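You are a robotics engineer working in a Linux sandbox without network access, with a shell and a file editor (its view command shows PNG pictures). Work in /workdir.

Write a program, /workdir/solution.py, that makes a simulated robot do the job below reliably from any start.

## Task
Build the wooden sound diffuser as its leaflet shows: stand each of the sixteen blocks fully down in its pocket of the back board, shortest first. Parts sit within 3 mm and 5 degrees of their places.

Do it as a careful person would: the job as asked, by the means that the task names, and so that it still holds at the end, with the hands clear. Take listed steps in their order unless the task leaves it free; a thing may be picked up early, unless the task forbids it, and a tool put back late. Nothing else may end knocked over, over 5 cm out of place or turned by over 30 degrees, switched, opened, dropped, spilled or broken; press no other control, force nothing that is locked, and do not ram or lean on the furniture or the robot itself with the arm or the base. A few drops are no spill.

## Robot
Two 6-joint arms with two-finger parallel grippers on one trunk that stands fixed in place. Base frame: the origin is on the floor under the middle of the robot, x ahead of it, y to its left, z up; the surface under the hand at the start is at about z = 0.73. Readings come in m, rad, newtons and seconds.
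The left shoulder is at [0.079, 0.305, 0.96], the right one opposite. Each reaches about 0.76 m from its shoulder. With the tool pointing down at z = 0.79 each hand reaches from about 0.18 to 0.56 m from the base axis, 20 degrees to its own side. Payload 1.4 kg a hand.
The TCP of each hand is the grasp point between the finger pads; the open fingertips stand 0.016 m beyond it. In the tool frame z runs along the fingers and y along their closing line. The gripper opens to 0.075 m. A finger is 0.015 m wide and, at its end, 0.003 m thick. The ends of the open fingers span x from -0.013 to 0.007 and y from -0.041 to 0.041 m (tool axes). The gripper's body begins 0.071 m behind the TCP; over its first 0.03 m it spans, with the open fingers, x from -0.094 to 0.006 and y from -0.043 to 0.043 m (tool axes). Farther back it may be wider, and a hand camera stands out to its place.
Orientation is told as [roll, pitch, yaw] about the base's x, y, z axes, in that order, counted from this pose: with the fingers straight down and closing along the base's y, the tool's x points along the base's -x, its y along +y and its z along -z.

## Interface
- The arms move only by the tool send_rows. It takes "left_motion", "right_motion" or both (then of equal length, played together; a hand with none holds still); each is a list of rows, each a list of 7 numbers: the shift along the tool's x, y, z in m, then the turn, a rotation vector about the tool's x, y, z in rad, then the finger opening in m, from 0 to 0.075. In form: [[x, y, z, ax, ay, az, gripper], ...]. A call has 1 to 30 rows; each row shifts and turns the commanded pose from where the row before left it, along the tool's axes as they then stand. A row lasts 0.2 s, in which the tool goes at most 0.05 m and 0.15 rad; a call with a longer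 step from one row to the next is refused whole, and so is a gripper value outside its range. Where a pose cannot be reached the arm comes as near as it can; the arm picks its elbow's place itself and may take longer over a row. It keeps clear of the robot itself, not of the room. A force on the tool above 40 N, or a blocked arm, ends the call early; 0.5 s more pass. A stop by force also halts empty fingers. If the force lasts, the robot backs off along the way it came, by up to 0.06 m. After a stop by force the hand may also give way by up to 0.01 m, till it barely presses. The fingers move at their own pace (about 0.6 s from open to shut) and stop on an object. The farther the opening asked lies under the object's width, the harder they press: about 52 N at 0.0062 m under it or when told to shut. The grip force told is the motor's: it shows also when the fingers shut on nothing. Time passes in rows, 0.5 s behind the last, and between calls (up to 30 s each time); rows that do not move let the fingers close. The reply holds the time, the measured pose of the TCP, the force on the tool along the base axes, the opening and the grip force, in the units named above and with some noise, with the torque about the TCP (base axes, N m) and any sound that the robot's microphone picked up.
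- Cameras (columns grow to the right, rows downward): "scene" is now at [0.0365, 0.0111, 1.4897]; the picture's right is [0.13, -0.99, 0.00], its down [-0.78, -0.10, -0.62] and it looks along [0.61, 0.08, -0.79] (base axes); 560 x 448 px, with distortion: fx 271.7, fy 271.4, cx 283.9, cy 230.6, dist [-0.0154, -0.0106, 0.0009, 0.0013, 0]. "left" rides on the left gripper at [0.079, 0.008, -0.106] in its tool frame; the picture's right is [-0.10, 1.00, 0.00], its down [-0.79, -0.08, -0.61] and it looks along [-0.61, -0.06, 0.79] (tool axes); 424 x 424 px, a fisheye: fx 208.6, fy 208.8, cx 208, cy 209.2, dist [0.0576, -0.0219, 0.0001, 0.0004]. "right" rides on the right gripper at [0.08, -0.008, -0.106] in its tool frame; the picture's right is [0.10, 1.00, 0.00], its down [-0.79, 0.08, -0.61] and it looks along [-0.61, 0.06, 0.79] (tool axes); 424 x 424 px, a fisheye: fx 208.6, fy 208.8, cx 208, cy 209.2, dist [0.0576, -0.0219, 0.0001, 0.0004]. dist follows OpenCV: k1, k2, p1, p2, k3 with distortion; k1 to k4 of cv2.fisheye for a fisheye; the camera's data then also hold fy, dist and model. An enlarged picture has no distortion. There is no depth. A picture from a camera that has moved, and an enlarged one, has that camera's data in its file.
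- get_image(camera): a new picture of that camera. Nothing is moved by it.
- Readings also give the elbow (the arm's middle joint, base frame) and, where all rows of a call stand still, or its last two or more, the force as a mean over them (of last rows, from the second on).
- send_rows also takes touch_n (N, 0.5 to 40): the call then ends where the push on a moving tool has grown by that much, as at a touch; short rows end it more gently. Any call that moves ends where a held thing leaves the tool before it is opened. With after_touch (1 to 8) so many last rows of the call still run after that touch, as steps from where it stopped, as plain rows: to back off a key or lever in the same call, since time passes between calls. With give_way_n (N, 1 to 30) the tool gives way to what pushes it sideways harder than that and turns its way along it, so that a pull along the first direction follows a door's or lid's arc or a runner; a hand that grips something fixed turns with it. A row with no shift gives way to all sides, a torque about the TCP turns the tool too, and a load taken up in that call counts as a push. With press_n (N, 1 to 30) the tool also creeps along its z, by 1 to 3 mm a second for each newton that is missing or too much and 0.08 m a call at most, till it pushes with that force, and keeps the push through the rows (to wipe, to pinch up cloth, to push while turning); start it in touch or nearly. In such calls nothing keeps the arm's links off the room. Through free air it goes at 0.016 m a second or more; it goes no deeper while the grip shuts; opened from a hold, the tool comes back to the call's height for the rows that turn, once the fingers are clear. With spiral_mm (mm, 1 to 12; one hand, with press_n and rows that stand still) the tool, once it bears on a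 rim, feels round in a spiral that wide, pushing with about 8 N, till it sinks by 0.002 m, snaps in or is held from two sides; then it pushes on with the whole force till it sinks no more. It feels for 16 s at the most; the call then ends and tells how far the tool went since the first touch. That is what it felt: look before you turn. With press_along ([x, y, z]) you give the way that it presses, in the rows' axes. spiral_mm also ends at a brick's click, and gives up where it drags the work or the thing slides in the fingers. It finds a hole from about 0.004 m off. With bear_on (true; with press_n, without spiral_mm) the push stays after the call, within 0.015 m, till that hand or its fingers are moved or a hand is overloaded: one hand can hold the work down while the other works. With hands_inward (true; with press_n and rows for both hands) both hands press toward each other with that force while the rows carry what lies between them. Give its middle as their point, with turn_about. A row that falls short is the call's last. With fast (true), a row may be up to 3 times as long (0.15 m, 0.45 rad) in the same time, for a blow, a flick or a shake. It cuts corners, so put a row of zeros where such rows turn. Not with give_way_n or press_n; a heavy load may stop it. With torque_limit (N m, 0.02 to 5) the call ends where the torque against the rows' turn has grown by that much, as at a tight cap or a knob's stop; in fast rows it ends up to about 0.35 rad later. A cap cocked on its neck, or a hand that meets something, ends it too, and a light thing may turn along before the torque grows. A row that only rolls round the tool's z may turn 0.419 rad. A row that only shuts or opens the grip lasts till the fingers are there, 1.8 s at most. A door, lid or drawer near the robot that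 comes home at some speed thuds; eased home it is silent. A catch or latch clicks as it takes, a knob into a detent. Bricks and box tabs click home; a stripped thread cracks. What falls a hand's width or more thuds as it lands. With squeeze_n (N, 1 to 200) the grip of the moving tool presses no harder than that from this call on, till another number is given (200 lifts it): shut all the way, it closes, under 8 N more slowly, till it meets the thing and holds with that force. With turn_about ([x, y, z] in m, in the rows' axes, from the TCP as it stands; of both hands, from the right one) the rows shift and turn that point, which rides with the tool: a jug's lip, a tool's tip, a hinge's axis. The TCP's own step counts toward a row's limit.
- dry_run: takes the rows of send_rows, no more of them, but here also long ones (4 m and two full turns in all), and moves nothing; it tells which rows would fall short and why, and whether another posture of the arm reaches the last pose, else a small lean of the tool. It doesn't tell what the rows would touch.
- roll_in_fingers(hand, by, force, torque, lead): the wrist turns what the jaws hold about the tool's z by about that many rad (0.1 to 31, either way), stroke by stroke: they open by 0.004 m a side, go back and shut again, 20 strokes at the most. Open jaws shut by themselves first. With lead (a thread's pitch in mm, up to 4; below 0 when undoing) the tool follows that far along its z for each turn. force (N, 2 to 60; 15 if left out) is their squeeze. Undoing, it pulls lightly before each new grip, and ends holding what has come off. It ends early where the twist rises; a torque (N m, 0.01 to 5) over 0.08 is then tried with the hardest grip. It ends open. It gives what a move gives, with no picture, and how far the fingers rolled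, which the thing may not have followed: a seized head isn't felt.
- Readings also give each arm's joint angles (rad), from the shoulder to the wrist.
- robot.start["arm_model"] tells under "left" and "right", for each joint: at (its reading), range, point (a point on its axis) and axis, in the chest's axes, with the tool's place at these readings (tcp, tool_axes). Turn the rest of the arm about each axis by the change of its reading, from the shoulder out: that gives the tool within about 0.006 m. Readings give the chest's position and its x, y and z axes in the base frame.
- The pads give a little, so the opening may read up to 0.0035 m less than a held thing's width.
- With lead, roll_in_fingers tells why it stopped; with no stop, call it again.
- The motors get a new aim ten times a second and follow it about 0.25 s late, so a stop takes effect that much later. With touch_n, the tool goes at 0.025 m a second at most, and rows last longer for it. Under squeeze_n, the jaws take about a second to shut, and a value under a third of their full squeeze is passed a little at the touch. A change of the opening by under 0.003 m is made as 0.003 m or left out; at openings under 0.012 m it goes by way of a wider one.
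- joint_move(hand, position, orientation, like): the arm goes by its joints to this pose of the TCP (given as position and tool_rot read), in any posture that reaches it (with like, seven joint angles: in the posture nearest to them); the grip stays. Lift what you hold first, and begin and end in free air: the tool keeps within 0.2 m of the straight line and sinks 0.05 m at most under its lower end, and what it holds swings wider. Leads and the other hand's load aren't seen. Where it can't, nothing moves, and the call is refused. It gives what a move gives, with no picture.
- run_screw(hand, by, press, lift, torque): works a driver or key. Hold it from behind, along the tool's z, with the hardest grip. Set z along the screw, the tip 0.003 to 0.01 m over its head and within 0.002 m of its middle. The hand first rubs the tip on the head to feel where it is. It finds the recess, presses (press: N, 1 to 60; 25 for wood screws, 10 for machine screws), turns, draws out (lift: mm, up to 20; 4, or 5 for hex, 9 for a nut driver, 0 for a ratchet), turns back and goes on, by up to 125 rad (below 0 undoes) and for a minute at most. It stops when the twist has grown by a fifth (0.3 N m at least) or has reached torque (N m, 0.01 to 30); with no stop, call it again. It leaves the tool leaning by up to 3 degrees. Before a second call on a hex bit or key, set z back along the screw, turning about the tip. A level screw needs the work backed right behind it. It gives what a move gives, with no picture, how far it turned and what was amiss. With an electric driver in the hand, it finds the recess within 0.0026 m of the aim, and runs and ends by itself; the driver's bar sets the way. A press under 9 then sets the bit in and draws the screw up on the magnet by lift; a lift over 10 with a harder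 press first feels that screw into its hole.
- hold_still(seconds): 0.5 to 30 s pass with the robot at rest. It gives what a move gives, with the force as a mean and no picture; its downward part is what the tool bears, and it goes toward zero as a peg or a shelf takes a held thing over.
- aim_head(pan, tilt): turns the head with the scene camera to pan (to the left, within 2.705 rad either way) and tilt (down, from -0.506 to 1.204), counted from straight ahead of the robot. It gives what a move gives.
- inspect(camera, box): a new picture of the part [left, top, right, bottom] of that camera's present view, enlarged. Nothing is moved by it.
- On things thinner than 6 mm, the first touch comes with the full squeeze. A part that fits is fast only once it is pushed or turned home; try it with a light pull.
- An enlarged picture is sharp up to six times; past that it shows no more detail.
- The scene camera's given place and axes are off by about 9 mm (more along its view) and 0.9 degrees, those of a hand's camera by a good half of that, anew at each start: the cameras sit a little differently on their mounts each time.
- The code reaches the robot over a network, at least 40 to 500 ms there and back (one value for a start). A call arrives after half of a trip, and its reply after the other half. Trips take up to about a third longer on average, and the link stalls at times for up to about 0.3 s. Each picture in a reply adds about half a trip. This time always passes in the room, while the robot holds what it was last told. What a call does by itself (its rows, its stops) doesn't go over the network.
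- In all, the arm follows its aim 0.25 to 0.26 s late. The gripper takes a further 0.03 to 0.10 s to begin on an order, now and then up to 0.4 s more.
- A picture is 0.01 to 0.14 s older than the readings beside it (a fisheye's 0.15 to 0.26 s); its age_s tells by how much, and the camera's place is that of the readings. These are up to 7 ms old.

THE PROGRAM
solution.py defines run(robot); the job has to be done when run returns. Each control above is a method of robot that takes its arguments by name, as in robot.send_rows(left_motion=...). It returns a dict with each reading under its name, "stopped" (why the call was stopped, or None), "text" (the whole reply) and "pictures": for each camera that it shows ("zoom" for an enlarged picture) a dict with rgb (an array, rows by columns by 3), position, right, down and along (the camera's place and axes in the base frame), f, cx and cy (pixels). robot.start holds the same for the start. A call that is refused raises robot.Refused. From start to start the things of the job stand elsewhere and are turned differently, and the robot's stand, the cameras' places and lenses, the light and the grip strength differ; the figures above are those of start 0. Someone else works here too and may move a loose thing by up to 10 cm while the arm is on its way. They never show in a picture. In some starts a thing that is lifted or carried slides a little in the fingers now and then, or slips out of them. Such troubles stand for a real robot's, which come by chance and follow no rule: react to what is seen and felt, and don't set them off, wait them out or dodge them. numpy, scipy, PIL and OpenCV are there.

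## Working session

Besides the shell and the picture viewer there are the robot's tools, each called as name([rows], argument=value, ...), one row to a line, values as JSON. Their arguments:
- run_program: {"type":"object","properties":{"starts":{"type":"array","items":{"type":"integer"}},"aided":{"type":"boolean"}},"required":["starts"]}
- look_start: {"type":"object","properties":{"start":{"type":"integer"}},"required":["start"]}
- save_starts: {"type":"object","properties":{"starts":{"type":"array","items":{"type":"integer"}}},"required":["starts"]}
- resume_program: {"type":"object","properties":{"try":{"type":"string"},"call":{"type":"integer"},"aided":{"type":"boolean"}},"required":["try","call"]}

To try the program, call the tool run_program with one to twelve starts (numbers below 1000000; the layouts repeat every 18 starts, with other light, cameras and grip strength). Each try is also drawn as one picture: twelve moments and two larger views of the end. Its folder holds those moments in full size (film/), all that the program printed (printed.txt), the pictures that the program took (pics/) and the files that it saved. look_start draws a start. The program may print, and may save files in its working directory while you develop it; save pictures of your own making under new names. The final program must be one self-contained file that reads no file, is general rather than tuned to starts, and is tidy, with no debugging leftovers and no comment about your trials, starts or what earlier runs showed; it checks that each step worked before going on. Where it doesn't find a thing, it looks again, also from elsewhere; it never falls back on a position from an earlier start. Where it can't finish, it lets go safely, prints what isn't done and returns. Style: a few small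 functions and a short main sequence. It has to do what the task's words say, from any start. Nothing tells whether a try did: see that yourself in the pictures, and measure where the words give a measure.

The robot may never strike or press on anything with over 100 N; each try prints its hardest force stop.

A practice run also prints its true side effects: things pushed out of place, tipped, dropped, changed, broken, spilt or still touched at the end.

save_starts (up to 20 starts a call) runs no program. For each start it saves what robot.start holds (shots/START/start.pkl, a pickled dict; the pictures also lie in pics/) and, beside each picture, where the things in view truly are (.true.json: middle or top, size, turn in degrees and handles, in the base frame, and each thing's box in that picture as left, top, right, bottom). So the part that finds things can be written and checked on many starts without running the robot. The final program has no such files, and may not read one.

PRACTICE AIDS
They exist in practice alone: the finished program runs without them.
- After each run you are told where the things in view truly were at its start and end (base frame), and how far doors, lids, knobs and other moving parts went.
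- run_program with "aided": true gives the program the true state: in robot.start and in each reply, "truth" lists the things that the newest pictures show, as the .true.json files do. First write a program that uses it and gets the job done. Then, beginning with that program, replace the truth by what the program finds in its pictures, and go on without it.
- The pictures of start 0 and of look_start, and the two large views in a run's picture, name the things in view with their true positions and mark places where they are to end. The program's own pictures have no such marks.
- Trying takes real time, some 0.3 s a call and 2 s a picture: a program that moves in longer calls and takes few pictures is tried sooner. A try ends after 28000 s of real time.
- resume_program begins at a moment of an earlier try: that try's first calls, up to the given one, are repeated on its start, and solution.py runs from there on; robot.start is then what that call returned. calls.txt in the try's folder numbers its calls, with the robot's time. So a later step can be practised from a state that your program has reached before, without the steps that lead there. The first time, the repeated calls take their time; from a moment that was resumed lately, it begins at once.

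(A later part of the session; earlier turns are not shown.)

```bash
cd /workdir; cat src/c_things.py; cat dev/rp.py
```

```text
# ---------------------------------------------------------------- board and leaflet in pictures

WOOD = np.array((140, 115, 76))
SHEET = frame(turn=(0, -np.pi / 3, 0))
SHEET_HALF = np.array((0.15, 0.212, 0.002))
MAP_MIDDLE, MAP_PITCH = np.array((0.066, -0.126, 0)), 0.0206
INKS = np.array([(0, 0.1, 0.55), (0.5, 0.25, 0.1), (-0.6, -0.15, 0), (0.1, -0.2, -0.65)])


def tints(rgb):
    """How red, how yellow and how light each colour is."""
    r, g, b = np.moveaxis(np.log(rgb + 8), -1, 0)
    return r - g, g - b, (r + g + b) / 3


def balance(view, board):
    """The gains that give the board's border its usual colour."""
    border = apply(board, pieces(square(0, 0.096), 12).mean(1))
    return WOOD / np.median(view.colours(border[view.shows(border)]), axis=0)


def find_board(view, near, spread, yaws):
    """The board's pose in the picture, or None."""
    xs, ys = (np.arange(-spread, spread, 0.009) + middle for middle in near)
    slack = (0.01, 0.01, 0.02, 0.03, 0.03, 0.1)
    pose, score = view.locate(RIM_EDGES, placings(xs, ys, RIM, yaws), slack, 0.01, RIM_SIGNS)
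    return pose if score > 0.7 else None


def find_plate(view):
    """The pose in which the picture shows the robot's base frame, from the edge of its dark plate."""
    edge = pieces(np.array([[(PLATE_EDGE, side, PLATE_TOP) for side in (-0.22, 0.22)]]), 44)
    poses = frame(np.outer(np.arange(-0.036, 0.036, 0.001), (1, 0, 0)))
    light = tints(view.colours(apply(poses, edge.mean(1))))[2].mean(1)
    rise = light[4:] - light[:-4]
    return view.fit(edge, poses[4 + (rise > 0.4 * rise.max()).argmax()], (0.01, *[1e-5] * 4, 0.03), 0.007)[0]


def find_leaflet(view, board):
    """The leaflet that leans behind the board, as a thin box, or None."""
    rim = square((1, 0, 0), 1) * SHEET_HALF
    cells = [square(MAP_MIDDLE + centre * MAP_PITCH / PITCH, MAP_PITCH / 2) for centre in POCKETS]
    edges = apply(SHEET, np.concatenate([pieces(rim, 16), *cells]))
    poses = placings(board[0, 3] + np.arange(0.12, 0.36, 0.008), board[1, 3] + np.arange(-0.2, 0.2, 0.008),
                     TABLE, np.arange(-0.3, 0.3, 0.04))
    pose, score = view.locate(edges, poses, (0.01, 0.01, 0.005, 1e-5, 0.01, 0.15), 0.008)
    return Box(pose @ SHEET @ frame((SHEET_HALF[0], 0, 0)), SHEET_HALF) if score > 0.5 else None


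def read_map(view, leaflet, boxes):
    """The kind of block for each pocket, as the leaflet's view from above shows it, or None."""
    spots = POCKETS[:, None] * MAP_PITCH / PITCH + grid(*[np.linspace(-0.006, 0.006, 4)] * 2, [0])
    spots = apply(leaflet.pose, spots + MAP_MIDDLE - (SHEET_HALF[0], 0, 0))
    shown = view.shows(spots, grown(boxes, 0.002))
    seen = shown.any(1)
    if seen.sum() < 15:
        return None
    cells = (np.array(tints(view.colours(spots))) * shown).sum(2).T / np.maximum(shown.sum(1), 1)[:, None]
    cost = norm((cells - cells[seen].mean(0))[:, None] - INKS, axis=2) * seen[:, None]
    kinds = linear_sum_assignment(cost.repeat(4, axis=1))[1] // 4
    return list(kinds) if (cost[range(16), kinds] <= cost.min(1)).all() else None


# ---------------------------------------------------------------- blocks in pictures

Block = namedtuple("Block", "pose half kind")
Sighting = namedtuple("Sighting", "block score shown edges")
DOUBTFUL, LIKELY, SURE = 0.42, 0.67, 0.8  # scores of a sighting
BLOCK_PIECES, BLOCK_SIDES = pieces(CUBE_EDGES, 4), np.repeat(CUBE_EDGES.mean(1), 4, axis=0)
BLOCK_SKIN = np.concatenate([np.roll(grid((-1, 1), (-0.6, 0, 0.6), (-0.6, 0, 0.6)), i, 1) for i in range(3)])
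BLOCK_SHELL = np.array([point for point in grid(*[np.linspace(-1, 1, 7)] * 3) if abs(point).max() == 1])
UPRIGHT = yawed(np.radians(np.arange(0, 90, 10)))
LYING = yawed(np.radians(np.arange(0, 180, 10))) @ frame(turn=(np.pi / 2, 0, 0))
TUMBLED = np.concatenate([yawed(yaw) @ frame(turn=(tilt, 0, 0)) @ yawed(np.arange(7) * np.pi / 14)
                          for tilt in np.linspace(0, np.pi / 2, 8)
                          for yaw in np.linspace(0, 2 * np.pi, int(28 * np.sin(tilt)) + 1, endpoint=False)])


def make_block(kind, pose):
    return Block(pose, np.array((WIDTH, WIDTH, HEIGHTS[kind])) / 2, kind)


def on_table(block):
    """The block laid flat on the table, on the face that is lowest now."""
    up = block.pose[:3, :3] @ np.eye(3)[abs(block.pose[2, :3]).argmax()]
    pose = frame(turn=Rotation.align_vectors([(0, 0, np.sign(up[2]))], [up])[0].as_rotvec()) @ block.pose
    pose[:3, 3] = *block.pose[:2, 3], TABLE + abs(pose[2, :3]) @ block.half
    return block._replace(pose=pose)


def apart(block, other):
    """How far the corners of a block are from those of another."""
    return norm(apply(other.pose - block.pose, CORNERS * block.half), axis=1).max()


def is_flat(block, within=0.001):
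    return apart(block, on_table(block)) < within


def is_upright(block):
    return abs(block.pose[2, 2]) > 0.999


def coloured(rgb, kind):
    red, yellow, light = tints(rgb)
    return [(abs(red - 0.14) < 0.2) & (abs(yellow - 0.34) < 0.3) & (light > 3.4),
            (red > 0.3) & (yellow > 0.25) & (yellow + 0.7 * light > 3.3),
            red < -0.1,
            (red > 0.55 * yellow) & (yellow < 0.65) & (light < 4.7)][kind]


def outline(view, block, boxes):
    """The pieces of a block's chamfered edges that should be in view."""
    beyond = (BLOCK_SIDES * apply(inv(block.pose), view.pose[:3, 3]) - block.half) * abs(BLOCK_SIDES)
    faces = beyond > 0
    insets = np.where(faces.sum(1, keepdims=True) == 2, 0.5, faces == (beyond.sum(1, keepdims=True) > -CHAMFER))
    edges = (BLOCK_PIECES * block.half - CHAMFER * (insets * BLOCK_SIDES)[:, None])[faces.any(1)]
    return edges[view.shows(apply(block.pose, edges), boxes).all(1)]


def refit(view, block, boxes, slack=None):
    """The block as the picture shows it, how well it agrees and how much of it is in view. A flat one stays flat."""
    flat, up = is_flat(block), abs(block.pose[2, :3]) > 0.9
    if slack is None:
        slack = np.r_[0.005 * ~up, 0.15 * up] + 1e-5 if flat else np.repeat((0.005, 0.1), 3)
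    for span in (0.005, 0.002):
        pose, agree = view.fit(outline(view, block, boxes), block.pose, slack, span)
        block = block._replace(pose=pose)
    top = apply(pose, BLOCK_SKIN[np.trunc(BLOCK_SKIN) @ pose[2, :3] > 0.57] * block.half)
    shown = view.shows(top, boxes)
    colour = coloured(view.colours(top[shown]), block.kind).sum() / max(shown.sum(), 1)
    edges = agree.sum() / (len(agree) + 3)
    score = edges * np.clip(colour / 0.75, 0.65, 1)  # glare can wash the colour out
    return Sighting(on_table(block) if flat else block, score, min(len(agree) / 32, shown.mean()), edges)


def score_of(sighting):
    return sighting.score


def refit_widely(view, block, boxes, stances=None):
    """The same for a block that may be a finger's width from where it was thought to be, or in another stance."""
    steps = np.linspace(-0.012, 0.012, 9)
    if stances is None:
        stances = yawed(np.linspace(-0.2, 0.2, 5)) @ frame(-block.pose[:3, 3]) @ block.pose
    else:
        block = on_table(block._replace(pose=frame(block.pose[:3, 3]) @ stances[0]))
    poses = ranked(view, block.kind, block.pose[:3, 3] + grid(steps, steps, [0]), stances, [], 0.002)
    return max((refit(view, block._replace(pose=pose), boxes) for pose in poses[:6]), key=score_of)


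def ranked(view, kind, spots, stances, boxes, blur):
    """All poses of a block at these spots, the likeliest first."""
    poses, half = (frame(spots)[:, None] @ stances).reshape(-1, 4, 4), make_block(kind, None).half
    if not len(poses):
        return poses
    eyes = ((view.pose[:3, 3] - poses[:, None, :3, 3]) @ poses[:, :3, :3])
    facing = (CUBE_EDGES.mean(1) * eyes > half).any(-1).repeat(2, axis=1)
    return poses[np.argsort(-view.scan(pieces(CUBE_EDGES, 2) * half, poses, blur, facing, boxes))]


def convincing(sighting, boxes, overlap):
    body = apply(sighting.block.pose, BLOCK_SHELL * (sighting.block.half - overlap))
    return sighting.score > LIKELY and sighting.shown > 0.55 and not any(inside(body, box).any() for box in boxes)


def search_flat(view, kind, stances, area, boxes):
    """What looks like blocks of a kind that rest flat on the table, the best first."""
    rise = abs(stances[0, 2, :3]) @ make_block(kind, None).half
    spots = grid(np.arange(*area[0], 0.003), np.arange(*area[1], 0.003), [TABLE + rise])
    probes = spots[:, None] + grid((-0.01, 0.01), (-0.01, 0.01), [rise])
    right = coloured(view.colours(probes), kind)
    spots, probes, right = (array[right.any(1)] for array in (spots, probes, right))
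    shown = view.shows(probes, boxes)
    keep = (right & shown).any(1) & (right | ~shown).all(1)
    for box in grown(boxes, 0.012):
        keep &= ~inside(spots - (0, 0, rise - 0.014), box)
    poses, found = ranked(view, kind, spots[keep], stances, boxes, 0.0015), []
    for _ in range(14):
        if len(poses):
            others = boxes + [sighting.block for sighting in found]
            sighting = refit(view, make_block(kind, poses[0]), others)
            good = convincing(sighting, others, 0.002)
            found += [sighting] * bool(good)
            poses = poses[norm(poses[:, :2, 3] - poses[0, :2, 3], axis=1) > (0.03 if good else 0.008)]
    return sorted(found, key=score_of, reverse=True)


def settle(view, block, boxes, relief):
    """Slides a tumbled block along the line of sight till it rests on something, and fits it there."""
    ray = block.pose[:3, 3] - view.pose[:3, 3]
    poses = frame(np.outer(np.linspace(0.06, -0.06, 61), ray)) @ block.pose
    sunk = shortfall(apply(poses, BLOCK_SHELL * (block.half - 0.002)), relief)
    block = block._replace(pose=poses[np.maximum(sunk, -0.002).argmin()])
    free = refit(view, block, boxes, np.repeat((0.001, 0.1), 3))
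    flat = refit(view, on_table(free.block), boxes)
    return flat if is_flat(free.block, 0.008) and flat.score > free.score - 0.1 else free


def search_tumbled(view, kind, spot, boxes, relief):
    """The best fits of a block in any pose near a spot."""
    steps = np.linspace(-0.018, 0.018, 9)
    spots = spot + grid(steps, steps, [0]) @ view.pose[:3, :3].T
    poses = ranked(view, kind, spots[coloured(view.colours(spots), kind)], TUMBLED, [], 0.002)
    fits = sorted((refit(view, make_block(kind, pose), boxes) for pose in poses[:30]), key=score_of)
    return [settle(view, fit.block, boxes, relief) for fit in fits[-4:]]


def suspects(view, kind, area, boxes, relief, weight):
    """Spots at which a kind's colour shows and no known thing does, the strongest first."""
    sign, scale = view.blank(np.float32(coloured(view.rgb, kind)), boxes) * weight, view.scale((0.42, 0, TABLE))
    spots = grid(np.arange(*area[0], 0.004), np.arange(*area[1], 0.004), [0.02])
    spots[:, 2] += cv2.blur(relief, (15, 15))[cell_of(spots)]
    strength = view.sample(cv2.GaussianBlur(sign, (0, 0), 0.014 * scale), view.pixels(spots))
    strength *= view.shows(spots, [ROBOT_PLATE])
    for _ in range(8):
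        if strength.max() > 0.12:
            spot = spots[strength.argmax()]
            strength[norm(view.pixels(spots) - view.pixels(spot), axis=1) < 0.03 * view.scale(spot)] = 0
            yield spot
from h import *
def keep(*a): pass
def audit(*a): return ''
class Replay:
    def __init__(s,run,at=1):
        s.P=pics(run); s.i=at; s.start=Fake(0).start
    def aim_head(s,**k): pass
    def get_image(s,camera): return {'pictures':{camera:s.P[s.i]}}
    def inspect(s,**k): s.i+=1; return {'pictures':{'zoom':s.P[s.i-1]}}
def first(run):
    R=Replay(run); head=Head(R); head.aim(0,1); return R,head,discover(head)
def tell(W,v=None):
    for b in sorted(W.loose,key=lambda b:b.kind):
        print(NAMES[b.kind],b.pose[:3,3],'' if v is None else '%.2f %.2f %.2f'%refit(v,b,W.boxes(b))[1:])
if __name__=='__main__':
    for run in sys.argv[1:]:
        R,head,W=first(run); R.i=7; v=head.picture(W.point(0),100); print(run,head.gains); tell(W,v)
```

```bash
cd /workdir; cat src/f_plan.py; cat src/h_act.py
```

```text
# ---------------------------------------------------------------- planning

Move = namedtuple("Move", "cost arm block grasp width goal pocket")
TURNS = frame(turn=Rotation.create_group("O").as_rotvec())
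SAME_STANCE = TURNS[abs(TURNS[:, 2, 2]) > 0.9]
LEANS = np.radians([-50, -45, -40, -35, -25, -15, -8, -2, 4, 10, 15, 20, 25, 30, 35, 40, 45, 50, 55])
FINGERS = hand_points(WIDTH)[:, 2] > -0.059
DIAGONAL, COMFORT = 0.055, 4.2


def grasps(block, width):
    """Tool poses at which the fingers hold a block from above, by two faces or two edges, and a cost for each."""
    poses, costs = [], []
    turns = TURNS if width == WIDTH else yawed(np.pi / 4) @ SAME_STANCE
    for turn in turns[(block.pose @ turns)[:, 2, 2] > 0.55]:
        half = abs(turn[:3, :3].T) @ block.half
        play = (width == WIDTH) * max(half[0] - 0.02, 0.009 * (block.pose[0, 3] < 0.21))
        depths = (0.014, 0.024) if abs(2 * half[1] - width) < 0.002 else ()
        for lean, depth, shift in grid(LEANS, depths, (-play, 0, play) if play > 0.001 else [0]):
            pad = half[2] - depth + 0.008 * (np.cos(lean) + abs(np.sin(lean)))
            poses.append(turn @ frame((shift, 0, pad), (0, -lean, 0)) @ DOWN @ frame((0, 0, -0.008)))
            costs.append(3 * (lean - 0.2) ** 2 + 0.004 / depth + 0.5 * (shift != 0) + 2 * (width != WIDTH))
    poses = np.reshape(poses, (-1, 4, 4))
    clear = ~inside(apply(poses, hand_points(width)[~FINGERS]), Box(np.eye(4), block.half + 0.008)).any(1)
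    return poses[clear], np.array(costs)[clear]


def spare(angles):
    """How far the joints are from their limits."""
    return np.minimum(angles - LIMITS[0], LIMITS[1] - angles).min(-1)


def body_shortfall(arm, angles):
    """How far the hand would have to move out to clear the robot's shoulder, and up to clear its plate."""
    as_read_and_true = np.array([arm.forward(angles), arm.pose_at(angles)])
    x, y, z = np.moveaxis(apply(as_read_and_true, hand_points(DIAGONAL)), -1, 0)
    out = np.interp(z, (0.92, 0.95), (0.035, 0.055)) - np.hypot(x - arm.root[0], y - arm.root[1])
    up = (PLATE_TOP + 0.012) * (x < PLATE_EDGE + np.where(z > PLATE_UNDERSIDE, 0.004, -0.02)) - z
    return out[0].max(-1), up.max((0, -1))


def backed(poses, rise):
    """Where the hand comes down from: higher up in the plane of its fingers, and clear of the robot's plate."""
    way = np.multiply.outer(np.clip(18 * (0.22 - poses[..., 0, 3]), 0, 0.7), (1, 0, 0)) + (0, 0, 1)
    way -= (way * poses[..., :3, 1]).sum(-1, keepdims=True) * poses[..., :3, 1]
    return frame(rise * way / way[..., 2:]) @ poses


def room(poses, terrain, width, part=slice(None)):
    """The widest margin that the hand, or a part of it, keeps from everything with its fingers opened by as much."""
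    margins, free = np.zeros(len(poses)), np.arange(len(poses))
    for margin, heights in zip(MARGINS, terrain):
        hand = hand_points(min(width + 2 * margin, 0.075))[part]
        free = free[shortfall(apply(poses[free], hand), heights) < -0.002 - margin / 8]
        margins[free] = margin
    return margins


def blind(arm, poses):
    """Whether the robot's plate hides each pose's place from the hand's camera on the way down."""
    eyes, spots = (backed(poses, 0.035) @ arm.mount)[:, :3, 3], poses[:, :3, 3]
    share = np.clip((eyes[:, 2] - PLATE_TOP) / (eyes[:, 2] - spots[:, 2]), 0, 1)
    return eyes[:, 0] + share * (spots[:, 0] - eyes[:, 0]) < PLATE_EDGE + 0.005


def effort(arm, poses, terrain, width, rise=0.07):
    """A cost for coming down to each pose from so high; endless where the arm can't."""
    costs = np.full(len(poses), np.inf)
    able = np.nonzero(poses[:, 2, 2] < -0.5)[0]
    if len(able):
        angles = arm.angles_for(np.array([backed(poses[able], share * rise) for share in (0, 0.4, 1)]))
        slack = spare(angles).min(0)
        near = (slack > 0.04) & (poses[able, 0, 3] < 0.34)
        if near.any():
            slack[near] *= np.max(body_shortfall(arm, angles[:, near]), (0, 1)) < 0
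        able, slack = able[slack > 0.04], slack[slack > 0.04]
    if len(able):
        with np.errstate(divide="ignore"):
            costs[able] = (0.008 / room(poses[able], terrain, width)) ** 2 + 0.03 / slack + 6 * blind(arm, poses[able])
    for failure in arm.failures:
        costs += np.maximum(2.5 - 6 * norm((poses - failure)[:, :3] * (1, 1, 1, 15), axis=(1, 2)), 0)
    return costs


def easiest(arm, block, holds, width, taking, goal, terrain):
    """The best of these holds for bringing a block to a goal, any way round."""
    ends = goal @ SAME_STANCE
    poses = (ends[:, None] @ holds).reshape(-1, 4, 4)
    costs = effort(arm, poses, terrain, width, max(0.07, 0.02 + HEIGHTS[block.kind])).reshape(len(ends), -1) + taking
    end, hold = np.unravel_index(costs.argmin(), costs.shape)
    return Move(costs.min(), arm, block, holds[hold], width, ends[end], None)


def moves(arms, world, block, goals, width=WIDTH):
    """For each goal the easiest way to bring the block there with one grip."""
    best = [Move(np.inf, None, block, None, width, goal, None) for goal in goals]
    terrain, (holds, base) = world.terrain(block), grasps(block, width)
    for arm in arms:
        taking = base + effort(arm, block.pose @ holds, terrain, width)
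        able = np.isfinite(taking)
        for i, goal in enumerate(goals if able.any() else ()):
            if taking.min() < best[i].cost:
                move = easiest(arm, block, holds[able], width, taking[able], goal, terrain)
                best[i] = move if move.cost < best[i].cost else best[i]
    return best


def placements(arms, world, blocks):
    """A move into a pocket for each of these blocks of one kind, with the pockets shared out for the best."""
    others = stamp(world.ground.copy(), [b for b in world.loose if all(b is not block for block in blocks)])
    pockets = [pocket for pocket in world.vacant(blocks[0].kind)
               if shortfall(apply(world.board, POCKETS[pocket] + BLOCK_SHELL * (0.021, 0.021, 0)), others) < 0.002]
    table = [moves(arms, world, block, [world.seat(pocket).pose for pocket in pockets]) for block in blocks]
    costs = np.array([[min(move.cost, 99) for move in row] for row in table])
    return [table[i][j]._replace(pocket=pockets[j]) for i, j in zip(*linear_sum_assignment(costs))]


def resting(block, spot, stances):
    """The poses in which a block touches the table at a spot."""
    return raised(frame(spot) @ stances, TABLE - spot[2] + abs(stances[:, 2, :3]) @ block.half)


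def on_edge(block):
    """Stances from which a block settles onto its foot by itself. They ask for less of a turn from lying."""
    return yawed(np.radians(np.arange(0, 360, 30))) @ frame(turn=(0, np.arctan(WIDTH / HEIGHTS[block.kind]) / 2, 0))


def free_places(world, block, stances):
    """Poses in which a block could be set down on the table, at the most open spots."""
    empty = np.uint8(world.relief(block) < TABLE + 0.003)
    clearance = CELL * cv2.distanceTransform(empty, cv2.DIST_L2, 5) * world.field
    rule_out(clearance, block.pose, 0.025)
    places = []
    while len(places) < 10 and clearance.max() > norm((stances[0, :2, :3] * block.half).sum(1)) + 0.006:
        spot = frame((*MAP_CORNER + CELL * np.array(np.unravel_index(clearance.argmax(), MAP_SHAPE)), 0))
        rule_out(clearance, spot, 0.05)
        places.append(resting(block, spot[:3, 3], stances))
    return places


def relays(arms, world, block, stances, width=WIDTH):
    """For each free spot the easiest way to set the block down there, the best first."""
    goals = [pose for place in free_places(world, block, stances) for pose in place]
    options = moves(arms, world, block, goals, width)
    spots = [options[first:first + len(stances)] for first in range(0, len(options), len(stances))]
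    return sorted((move for move in (min(spot, key=cost_of) for spot in spots) if move.arm), key=cost_of)


def cost_of(move):
    return move.cost


def imagined(world, move):
    """The world as it would be after a block was set down."""
    after = copy.copy(world)
    after.forget(move.block)
    after.loose.append(on_table(move.block._replace(pose=move.goal)))
    return after


def set_aside(arms, world, block):
    """Ways to stand a block on a free spot, or else to lay it down where it can be stood up afterward."""
    options = relays(arms, world, block, UPRIGHT[::3])
    for stances, width in [(UPRIGHT[::3], DIAGONAL)] + [(on_edge(block), WIDTH)] * (not is_upright(block)):
        if not options or options[0].cost > COMFORT:
            options = sorted(options + relays(arms, world, block, stances, width), key=cost_of)
    if options:
        return options
    for move in relays(arms, world, block, LYING[::3]):
        after = imagined(world, move)
        goals = resting(block, move.goal[:3, 3], np.r_[UPRIGHT[::3], on_edge(block)])
        standing = min(map(cost_of, moves(arms, after, after.loose[-1], goals)))
        options.append(move._replace(cost=move.cost + min(standing, 20)))
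    return sorted(options, key=cost_of)


def nearest_rest(arm, world):
    """The handiest pose in which to set down the block that a hand holds: upright if possible, else where it was."""
    block, terrain = arm.held._replace(pose=arm.pose @ arm.held.pose), world.terrain()
    places = free_places(world, block, UPRIGHT[::3]) + free_places(world, block, LYING[::3])
    options = [easiest(arm, block, inv(arm.held.pose)[None], round(arm.gap, 3),
                       5 * norm((goal - block.pose)[:2, 3]) - 4 * abs(goal[2, 2]), goal, terrain)
               for place in places for goal in place]
    move = min(options, key=cost_of, default=None)
    return move.goal if move and move.cost < np.inf else arm.source


def in_the_way(arms, world, block):
    """What the best grip on a block costs, with the clearing of its way, and the loose blocks to be cleared."""
    bare, others = copy.copy(world), [other for other in world.loose if other is not block]
    bare.loose, best = [], (np.inf, [])
    maps = [stamp(np.zeros(MAP_SHAPE), grown([other], MARGINS[3])) for other in others]
    for width in (WIDTH, DIAGONAL):
        holds, costs = grasps(block, width)
        costs += np.min([effort(arm, block.pose @ holds, bare.terrain(), width) for arm in arms], axis=0)
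        points = apply(block.pose @ holds, hand_points(width + 2 * MARGINS[3]))
        met = np.reshape([shortfall(points, heights) > 0 for heights in maps], (len(maps), len(holds)))
        costs += 2.5 * met.sum(0)
        if costs.min(initial=np.inf) < best[0]:
            best = costs.min(), list(itertools.compress(others, met[:, costs.argmin()]))
    return best


def detours(arms, world, due):
    """Ways to set a due block or one that is in the way down elsewhere, costed with what is left to do then."""
    queue = list(due)
    for rank, block in enumerate(queue):
        options, is_due = set_aside(arms, world, block), rank < len(due)
        if is_due or not options or options[0].cost > COMFORT:
            queue += [other for other in in_the_way(arms, world, block)[1] if all(other is not b for b in queue)]
        for move in options if is_due else options[:4]:
            after = imagined(world, move)
            left = [other for other in after.loose if other.kind == due[0].kind]
            later = min(map(cost_of, placements(arms, after, left)), default=np.inf)
            if later > COMFORT:
                later = min(later, (12 if is_due else 3) + min(in_the_way(arms, after, other)[0] for other in left))
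            yield move._replace(cost=move.cost + later)


def next_move(arms, world, patience):
    """Fallen blocks go back to the table, then the shortest go in, by a detour if need be. None if nothing can go."""
    for block in sorted((block for block in world.loose if not is_flat(block)), key=lambda block: -block.pose[2, 3]):
        for move in set_aside(arms, world, block):
            return move
    due = [block for block in world.loose if block.kind == world.due()]
    options = [move for move in placements(arms, world, due) if move.arm] if due else []
    if not options or patience and min(map(cost_of, options)) > COMFORT:
        options += detours(arms, world, due)
    return min(options, key=cost_of, default=None)


# ---------------------------------------------------------------- taking and placing

SLIPS = grid(np.arange(-14, 15), [0], np.arange(-21, 22), [0], np.arange(-240, 241, 30), [0]) / 1000
CAUGHT = 0.0065  # a foot that has sunk so far is past the chamfers
NUDGES = 0.0018 * np.array([(0, 0, 0), (0, 0, 0), (0, 0, 0), (1, 0, 0), (-1, 0, 0), (0, 1, 0), (0, -1, 0)])


def offset(pose, goal):
    """How far a pose is from a goal in x, y and yaw, and the point at which that holds."""
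    return np.r_[(goal - pose)[:2, 3], twist(goal @ inv(pose))[5]], pose[:3, 3]


def follow_block(arm, world, block, size):
    """Looks at a loose block from above and gives it as it stands now."""
    view = look(arm, world, block.pose[:3, 3], size, needed=False)
    if any(other is block for other in world.follow(view, world.loose, arm.boxes())):
        world.lose(block)
    for other in world.loose:
        if other.kind == block.kind and norm((other.pose - block.pose)[:3, 3]) < 0.02:
            return other
    raise Mishap("the block is no longer where it was")


def approach(arm, world, move):
    """Brings the hand above the block. Gives the move again, changed if the closer look calls for it."""
    for _ in range(3):
        travel(arm, world, backed(move.block.pose @ move.grasp, 0.05))
        block = follow_block(arm, world, move.block, 120)
        if effort(arm, (block.pose @ move.grasp)[None], world.terrain(block), move.width)[0] < move.cost + 3:
            return move._replace(block=block)
        move = moves([arm], world, block, [move.goal], move.width)[0]._replace(pocket=move.pocket)
        dbg("REPLANNED", move.cost)  #DBG
        if move.arm is None:
            break
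    raise Mishap("there is no room for the hand")


def measure_held(arm, world, doubt, lead=0.25):
    """Finds in the hand's picture how the block sits between the fingers. It has slid if that fits better by a lead."""
    if not arm.holds():
        raise Mishap("the block is not between the fingers")
    view = arm.picture(apply(arm.pose, np.array((0, 0, 0.02))), 78)
    block = arm.held._replace(pose=arm.pose @ arm.held.pose)
    edges = apply(arm.held.pose, outline(view, block, world.boxes() + arm.boxes(False)))
    if len(edges) < 8:
        return
    slack = np.array((doubt, 0.0001, doubt, 0.001, 3 * doubt, 0.002))
    kept = view.locate(edges, arm.pose[None], slack, 4 * doubt)
    slips = arm.pose @ frame(SLIPS[:, :3], SLIPS[:, 3:])
    slid = view.locate(edges, slips, slack + (0.001, 0, 0.001, 0, 0.01, 0), 0.001)
    pose = slid[0] if slid[1] > kept[1] + lead and len(edges) >= 14 else kept[0]
    dbg("held kept %.2f" % kept[1], deg(twist(inv(arm.pose) @ kept[0]))[::2].round(1), "slid %.2f" % slid[1], deg(twist(inv(arm.pose) @ slid[0]))[::2].round(1), "SLID" * int(pose is slid[0]), "pieces", len(edges))  #DBG
    show(view, world, arm, [apply(pose, edges)])  #DBG
    arm.held = arm.held._replace(pose=inv(arm.pose) @ pose @ arm.held.pose)


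def pick(arm, world, move):
    """Takes a block by its top and lifts it a little."""
    goal = move.block.pose @ move.grasp
    margin = max(room(goal[None], world.terrain(move.block), move.width, FINGERS)[0], MARGINS[0])
    arm.opening = min(move.width + 2 * margin + 0.002, 0.075)
    arm.slide(backed(goal, 0.035), 0.05)
    block = follow_block(arm, world, move.block, 100)
    goal = block.pose @ move.grasp
    arm.trim(lambda: offset(arm.pose, backed(goal, (arm.pose - goal)[2, 3])), 0.0004 + margin / 8)
    arm.slide(goal, 0.03)
    dbg("margin", margin, "at grasp", deg(twist(inv(goal) @ arm.pose)).round(1))  #DBG
    miss = twist(inv(arm.pose) @ goal)
    if miss[2] > 0.008 or norm(miss[:3]) > 0.014:
        arm.slide(backed(arm.pose, 0.04), 0.04)
        raise Mishap("the fingers do not get down beside the block")
    arm.grip(0.0)
    world.forget(block)
    miss = twist(inv(arm.pose) @ goal) * (1, 0, 1, 0, 1, 0)
    arm.held, arm.source = block._replace(pose=frame(miss[:3], miss[3:]) @ inv(move.grasp)), block.pose
    dbg("gap %.1f" % (1e3 * arm.gap))  #DBG
    if not arm.holds():
        world.lose(block)
        raise Mishap("the fingers do not hold the block")
    arm.slide(backed(arm.pose, 0.03), 0.04)
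    measure_held(arm, world, 0.0007 if is_flat(block) and move.width == WIDTH else 0.002)


def let_go(arm, world):
    """Stops pressing, opens the fingers as far as there is room and draws them off upward."""
    width = max(round(arm.gap, 3), WIDTH)
    margin = np.clip(room(arm.pose[None], world.terrain(), width, FINGERS)[0], 0.003, 0.008)
    arm.held = None
    with contextlib.suppress(Mishap):
        arm.drive([arm.angles], 2)
    arm.grip(min(width + 2 * margin, 0.075))
    arm.slide(backed(arm.pose, 0.04), 0.03)


def land(arm, world, foot, mouth):
    """Lines the block's foot up with a pocket's mouth and lowers it by the shoulder alone. Tells if it is on it."""
    def swing(rise):
        point = (arm.pose @ foot)[:3, 3]
        return SHOULDER * (rise + mouth[2, 3] - point[2]) / arm.rates(point)[2, 1]

    height = (arm.pose @ foot - mouth)[2, 3]
    if height > 0.035:
        arm.slide(raised(mouth @ inv(foot), height - 0.008), 0.02)
    arm.slide(arm.pose_at(arm.angles_for(mouth @ inv(foot)) + swing(0.006) - swing(0)), 0.03)
    if (arm.pose @ foot - mouth)[2, 3] > 0.015:
        dbg("HIGH", deg(twist(inv(mouth) @ arm.pose @ foot)))  #DBG
        return False
    look(arm, world, mouth[:3, 3], 100, 0.006, needed=False)
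    arm.trim(lambda: offset(arm.pose_at(arm.angles + swing(-0.0007)) @ foot, mouth), 0.0004)
    hover = deg(twist(inv(mouth) @ arm.pose @ foot))  #DBG
    zs = []  #DBG
    for _ in range(3):
        if (arm.pose @ foot - mouth)[2, 3] > -0.001:
            arm.send([arm.aims + share * swing(-0.005) for share in (0.3, 0.5, 0.7, 0.9, 1, 1)])
            zs.append(round(1e3 * float((arm.pose @ foot - mouth)[2, 3]), 1))  #DBG
    dbg("hover", hover.round(1), "landed", deg(twist(inv(mouth) @ arm.pose @ foot))[:3].round(1), zs)  #DBG
    return norm((arm.pose @ foot - mouth)[:2, 3]) < 0.0025 and (arm.pose @ foot - mouth)[2, 3] < 0.006


def push(arm, foot, mouth):
    """Presses the block down, and again as long as that takes it deeper. Gives how far its foot is in."""
    sunk = 0.002
    for _ in range(3):
        with contextlib.suppress(Mishap):
            arm.drive(arm.reach(raised(arm.pose, np.linspace(-0.002, -0.018, 6))), 2)
        dbg("force", arm.reply[arm.name + "_force"], "j2 %.2f" % arm.angles[2])  #DBG
        before, sunk = sunk, (mouth - arm.pose @ foot)[2, 3]
        dbg("PUSHED" if sunk > CAUGHT else "RIM", deg(twist(inv(mouth) @ arm.pose @ foot)).round(1))  #DBG
        if norm((mouth - arm.pose @ foot)[:2, 3]) > 0.008:
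            raise Mishap("the block turns between the fingers")
        if sunk > POCKET_DEPTH - 0.001 or sunk < before + 0.003:
            break
    return sunk


def insert(arm, world, goal):
    """Brings the held block down into its pocket. Where it meets the rim, that tells its true depth in the hand."""
    to_foot = inv(goal) @ frame(goal[:3, 3] - (0, 0, HEIGHTS[arm.held.kind] / 2))
    mouth, on_rim = raised(goal @ to_foot, POCKET_DEPTH), None

    def depth(tool):
        return (mouth - tool @ arm.held.pose @ to_foot)[2, 3]

    travel(arm, world, raised(goal @ inv(arm.held.pose), POCKET_DEPTH + 0.022))
    for nudge in NUDGES:
        look(arm, world, mouth[:3, 3], 110)
        if on_rim is None:
            measure_held(arm, world, 0.0004)
        else:
            measure_held(arm, world, 0.0007, 0.07)
            ray = (arm.held.pose @ to_foot - arm.mount)[:3, 3]
            shift = 0.6 * np.clip(0.0015 - depth(on_rim), -0.003, 0.003) * ray / norm(ray)
            dbg("contact depth %.1f" % (1e3 * depth(on_rim)))  #DBG
            arm.held = arm.held._replace(pose=frame(shift) @ arm.held.pose)
        if land(arm, world, arm.held.pose @ to_foot, mouth @ frame(nudge)):
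            if push(arm, arm.held.pose @ to_foot, mouth) > CAUGHT:
                measure_held(arm, world, 0.0007, 0.35)
                dbg("in", deg(twist(inv(mouth) @ arm.pose @ arm.held.pose @ to_foot)).round(1))  #DBG
                if depth(arm.pose) > CAUGHT - 0.001:
                    return
            on_rim = arm.pose
        arm.slide(raised(arm.pose, max(depth(arm.pose) + 0.022, 0.01)), 0.03)
    raise Mishap("the block does not go into its pocket")


def confirm(arm, world, pocket):
    """Looks at a block that was just let go. Unless it is seen to be down, the next review looks at it again."""
    seat = world.seated[pocket] = world.seat(pocket)
    verdict = world.verdict(look(arm, world, seat.pose[:3, 3], 110, 0.006, needed=False), pocket, arm.boxes())
    dbg("confirm", verdict, _LAST.pop("review"))  #DBG
    if verdict > 0:
        world.trusted.add(pocket)


def set_down(arm, world, goal, within=0.007):
    """Lowers the held block till it rests on the table. If that is higher or lower than planned, it is sought anew."""
    travel(arm, world, raised(goal @ inv(arm.held.pose), 0.02))
    look(arm, world, goal[:3, 3], 130, needed=False)
    measure_held(arm, world, 0.0004)
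    arm.slide(raised(goal @ inv(arm.held.pose), 0.012), 0.04)
    for aim in (-0.011, -0.019, -0.027):
        arm.slide(raised(goal @ inv(arm.held.pose), aim), 0.02)
        block = arm.held._replace(pose=arm.pose @ arm.held.pose)
        height = (block.pose - goal)[2, 3]
        if height > aim + 0.004:
            break
    dbg("set down", deg(twist(inv(goal) @ block.pose)).round(1))  #DBG
    if height > within:
        rule_out(world.field, goal, 0.03)
        arm.slide(raised(arm.pose, 0.03), 0.04)
        raise Mishap("the block does not get down to the table")
    let_go(arm, world)
    if abs(height) < 0.007 and is_flat(block._replace(pose=goal)):
        world.loose.append(on_table(block))


def carry_out(world, move):
    """Takes a block and puts it into its pocket or onto the table. A grip that went wrong is avoided afterward."""
    arm = move.arm
    dbg("MOVE", NAMES[move.block.kind], arm.name, move.pocket, "%.1f" % move.cost, move.block.pose[:3, 3], "lean %.0f" % np.degrees(np.arcsin(-(move.goal @ move.grasp)[2, 0])), "DIAG" * (move.width > WIDTH), move.goal[:2, 3])  #DBG
    try:
        move = approach(arm, world, move)
        pick(arm, world, move)
        arm.drop = _RNG.random() < SPILL  #DBG
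        if move.pocket is None:
            return set_down(arm, world, move.goal)
        insert(arm, world, move.goal)
    except Mishap:
        arm.failures.append((move.goal if arm.holds() else move.block.pose) @ move.grasp)
        world.upset |= bool(arm.held)
        raise
    let_go(arm, world)
    confirm(arm, world, move.pocket)


def clear(arms, world):
    """Sets down what a hand still holds, opens the fingers and takes both hands out of the way."""
    for arm in arms:
        if arm.holds():
            goal = nearest_rest(arm, world)
            try:
                set_down(arm, world, goal, 0.02)
            except Mishap:
                arm.failures.append(goal @ inv(arm.held.pose))
                raise
        elif arm.held or arm.opening < WIDTH:
            let_go(arm, world)
    park(arms, world)
```

```bash
cd /workdir/dev; cat h.py | head -80; cat c1all; cat c8.py
```

```text
import sys,glob,pickle,time,numpy as np,cv2
np.set_printoptions(precision=3,suppress=True,linewidth=200)
exec(''.join(open(f).read() for f in sorted(glob.glob('/workdir/src/[a-y]_*.py'))))
def load(s): return pickle.load(open(glob.glob(f'/workdir/runs/00[89]_start{s}/log.pkl')[0],'rb'))
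def truth(s):
    import json
    T=json.load(open(f'/workdir/shots/{s}/pics/000_scene.true.json'))['things']+[t for l in load(s) for t in (l[3] or [])]
    out={}
    for t in T: out[tuple(t['centre'])]=(NAMES.index(t['name'].split()[0]),frame(t['centre'],(0,0,np.radians(t['yaw']))))
    return list(out.values())
def draw(v,items,sc=2):
    im=np.ascontiguousarray(cv2.resize((255*(v.rgb/255.)**0.7).astype(np.uint8),None,fx=sc,fy=sc,interpolation=cv2.INTER_CUBIC))
    for P,col in items:
        for a,b in (v.pixels(P)+0.5)*sc-0.5: cv2.line(im,tuple(int(x) for x in a*16),tuple(int(x) for x in b*16),col,1,cv2.LINE_AA,4)
    return im[...,::-1]
def sheet(name,ims,cols):
    ims=list(ims); ims+=[ims[0]*0]*(-len(ims)%cols)
    cv2.imwrite(f'/workdir/dev/{name}.png',np.vstack([np.hstack(ims[i:i+cols]) for i in range(0,len(ims),cols)]))
def deg(t): return np.r_[t[:3]*1e3,np.degrees(t[3:])]
def dbg(*a): pass
_T=[0]; _N=[0]; _LAST={}
def show(*a): pass
class Fake:
    def __init__(s,n): s.start=pickle.load(open(f'/workdir/shots/{n}/start.pkl','rb'))
def true_world(s):
    TC=pickle.load(open('/workdir/dev/truecam.pkl','rb')); g,leaf=pickle.load(open('/workdir/dev/grounds.pkl','rb'))[s]
    B=TC[s][1].copy(); B[2,3]=RIM; W=World(B,Box(*leaf)); W.ground=np.maximum(W.ground,g).astype(np.float32); W.loose=[make_block(k,M) for k,M in truth(s)]; W.pattern=['POTD'.index(c) for c in 'DOTPPTDOTPODODPT']
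    W.field=hull([b.pose[:2,3] for b in W.loose])
    return W,[Arm(Fake(s),n) for n in ('left','right')]
def lean_of(P): return np.degrees(np.arcsin(np.clip(-P[2,0],-1,1)))
def pics(run):
    import json
    out=[None]
    for f in sorted(glob.glob(f'/workdir/runs/{run}/pics/*zoom.json'),key=lambda f:int(f.split('/')[-1].split('_')[0])):
        d=json.load(open(f)); d['rgb']=cv2.imread(f[:-4]+'png')[...,::-1]; out.append(d)
    return out
def mount_of(p,name,s=0):
    A=Arm(Fake(s),name); v=View(p); v.pose=A.mount.copy(); sp=np.arange(-.02,.021,.002); L=pieces(FINGER_LINES+(0,.0375,0),4)
    pose,score=v.locate(np.r_[L,L*(1,-1,1)],frame(grid(sp,sp,sp)),np.repeat((.006,.001),3),.003)
    return inv(pose)@A.mount
QUARTERS=yawed(np.arange(4)*np.pi/2)
def keep(*a): pass
def audit(*a): return ''
def state(*a): pass
#!/bin/bash
export OMP_NUM_THREADS=1
timeout 560 python ${1:-c1.py} 0 1 2 3 4 5 6 7 8 > o1.txt 2>&1 & timeout 560 python ${1:-c1.py} 9 10 11 12 13 14 15 16 17 > o2.txt 2>&1; wait; cat o1.txt o2.txt
from h import *
# offline: travel feasibility for every planned move and sweep
class Sim(Arm):
    def reset(s): pass
    def follow(s,corners,speed,rest=2): s.log.append(np.array(corners)); s.angles=np.array(corners)[-1]
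import h
def _d(*a):
    if any(isinstance(x,str) and x.startswith('OUT') for x in a): print('   ',*a)

for s in map(int,sys.argv[1:]):
    W,_=true_world(s); arms=[Sim(Fake(s),n) for n in ('left','right')]; out=[]; rel=0
    for a in arms: a.log=[]; a.angles=a.reach(a.home)
    if 0:
        for ((x,y,z),yaw,lean),a in itertools.product(SWEEPS,arms):
            g=pointing((x,y*a.side+W.board[1,3],z),yaw*a.side,lean); travel(a,W,g); print(a.name,x,y,deg(twist(inv(g)@a.pose)).round(0),round(spare(a.angles),2))
        park(arms,W)
    for a in arms:
        for spot,yaw,lean in BOARD_VIEWS:
            g=pointing(W.point(np.multiply(spot,(1,a.side,1))),yaw*a.side,lean); travel(a,W,g); e=norm((g-a.pose)[:3,3])
            if e>.02 and spot[2]<.175: out.append('cal%s%d:%d'%(a.name[0],yaw,e*1e3))
        park(arms,W)
    t0=time.time()
    while W.loose:
        m=next_move(arms,W,rel<4); a=m.arm; a.opening=a.gap=.056
        try:
            travel(a,W,backed(m.block.pose@m.grasp,.05)); z1=a.pose[2,3]; l1=lean_of(a.pose)-lean_of(m.block.pose@m.grasp)
            W.forget(m.block); a.held=m.block._replace(pose=inv(m.grasp)); a.angles=a.reach(backed(m.block.pose@m.grasp,.03)); a.opening=0; a.gap=.039
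            travel(a,W,raised(m.goal@m.grasp,.0345 if m.pocket is not None else .02)); foot=(a.pose_at(a.log[-1])@a.held.pose)[:,2,3]-HEIGHTS[m.block.kind]/2
            e=norm((a.pose@a.held.pose-m.goal)[:2,3])
            out.append('!%.0f'%(e*1e3) if e>.001 else '.')
            a.held=None; a.angles=a.reach(backed(m.goal@m.grasp,.04)); a.opening=a.gap=.056
            if m.pocket is None: rel+=1; W.loose.append(m.block._replace(pose=m.goal))
            else: rel=0; W.seated[m.pocket]=W.seat(m.pocket)
            park(arms,W)
        except Mishap as e: out.append('MISHAP %s'%e); print(a.name,bool(a.held),a.angles,a.pose[:3,3],a.reach(m.block.pose@m.grasp),a.reach(m.goal@m.grasp),m.block.pose[:3,3],m.goal[:3,3]); break
    print(s,' '.join(out),'%.0fs'%(time.time()-t0),flush=True)
```

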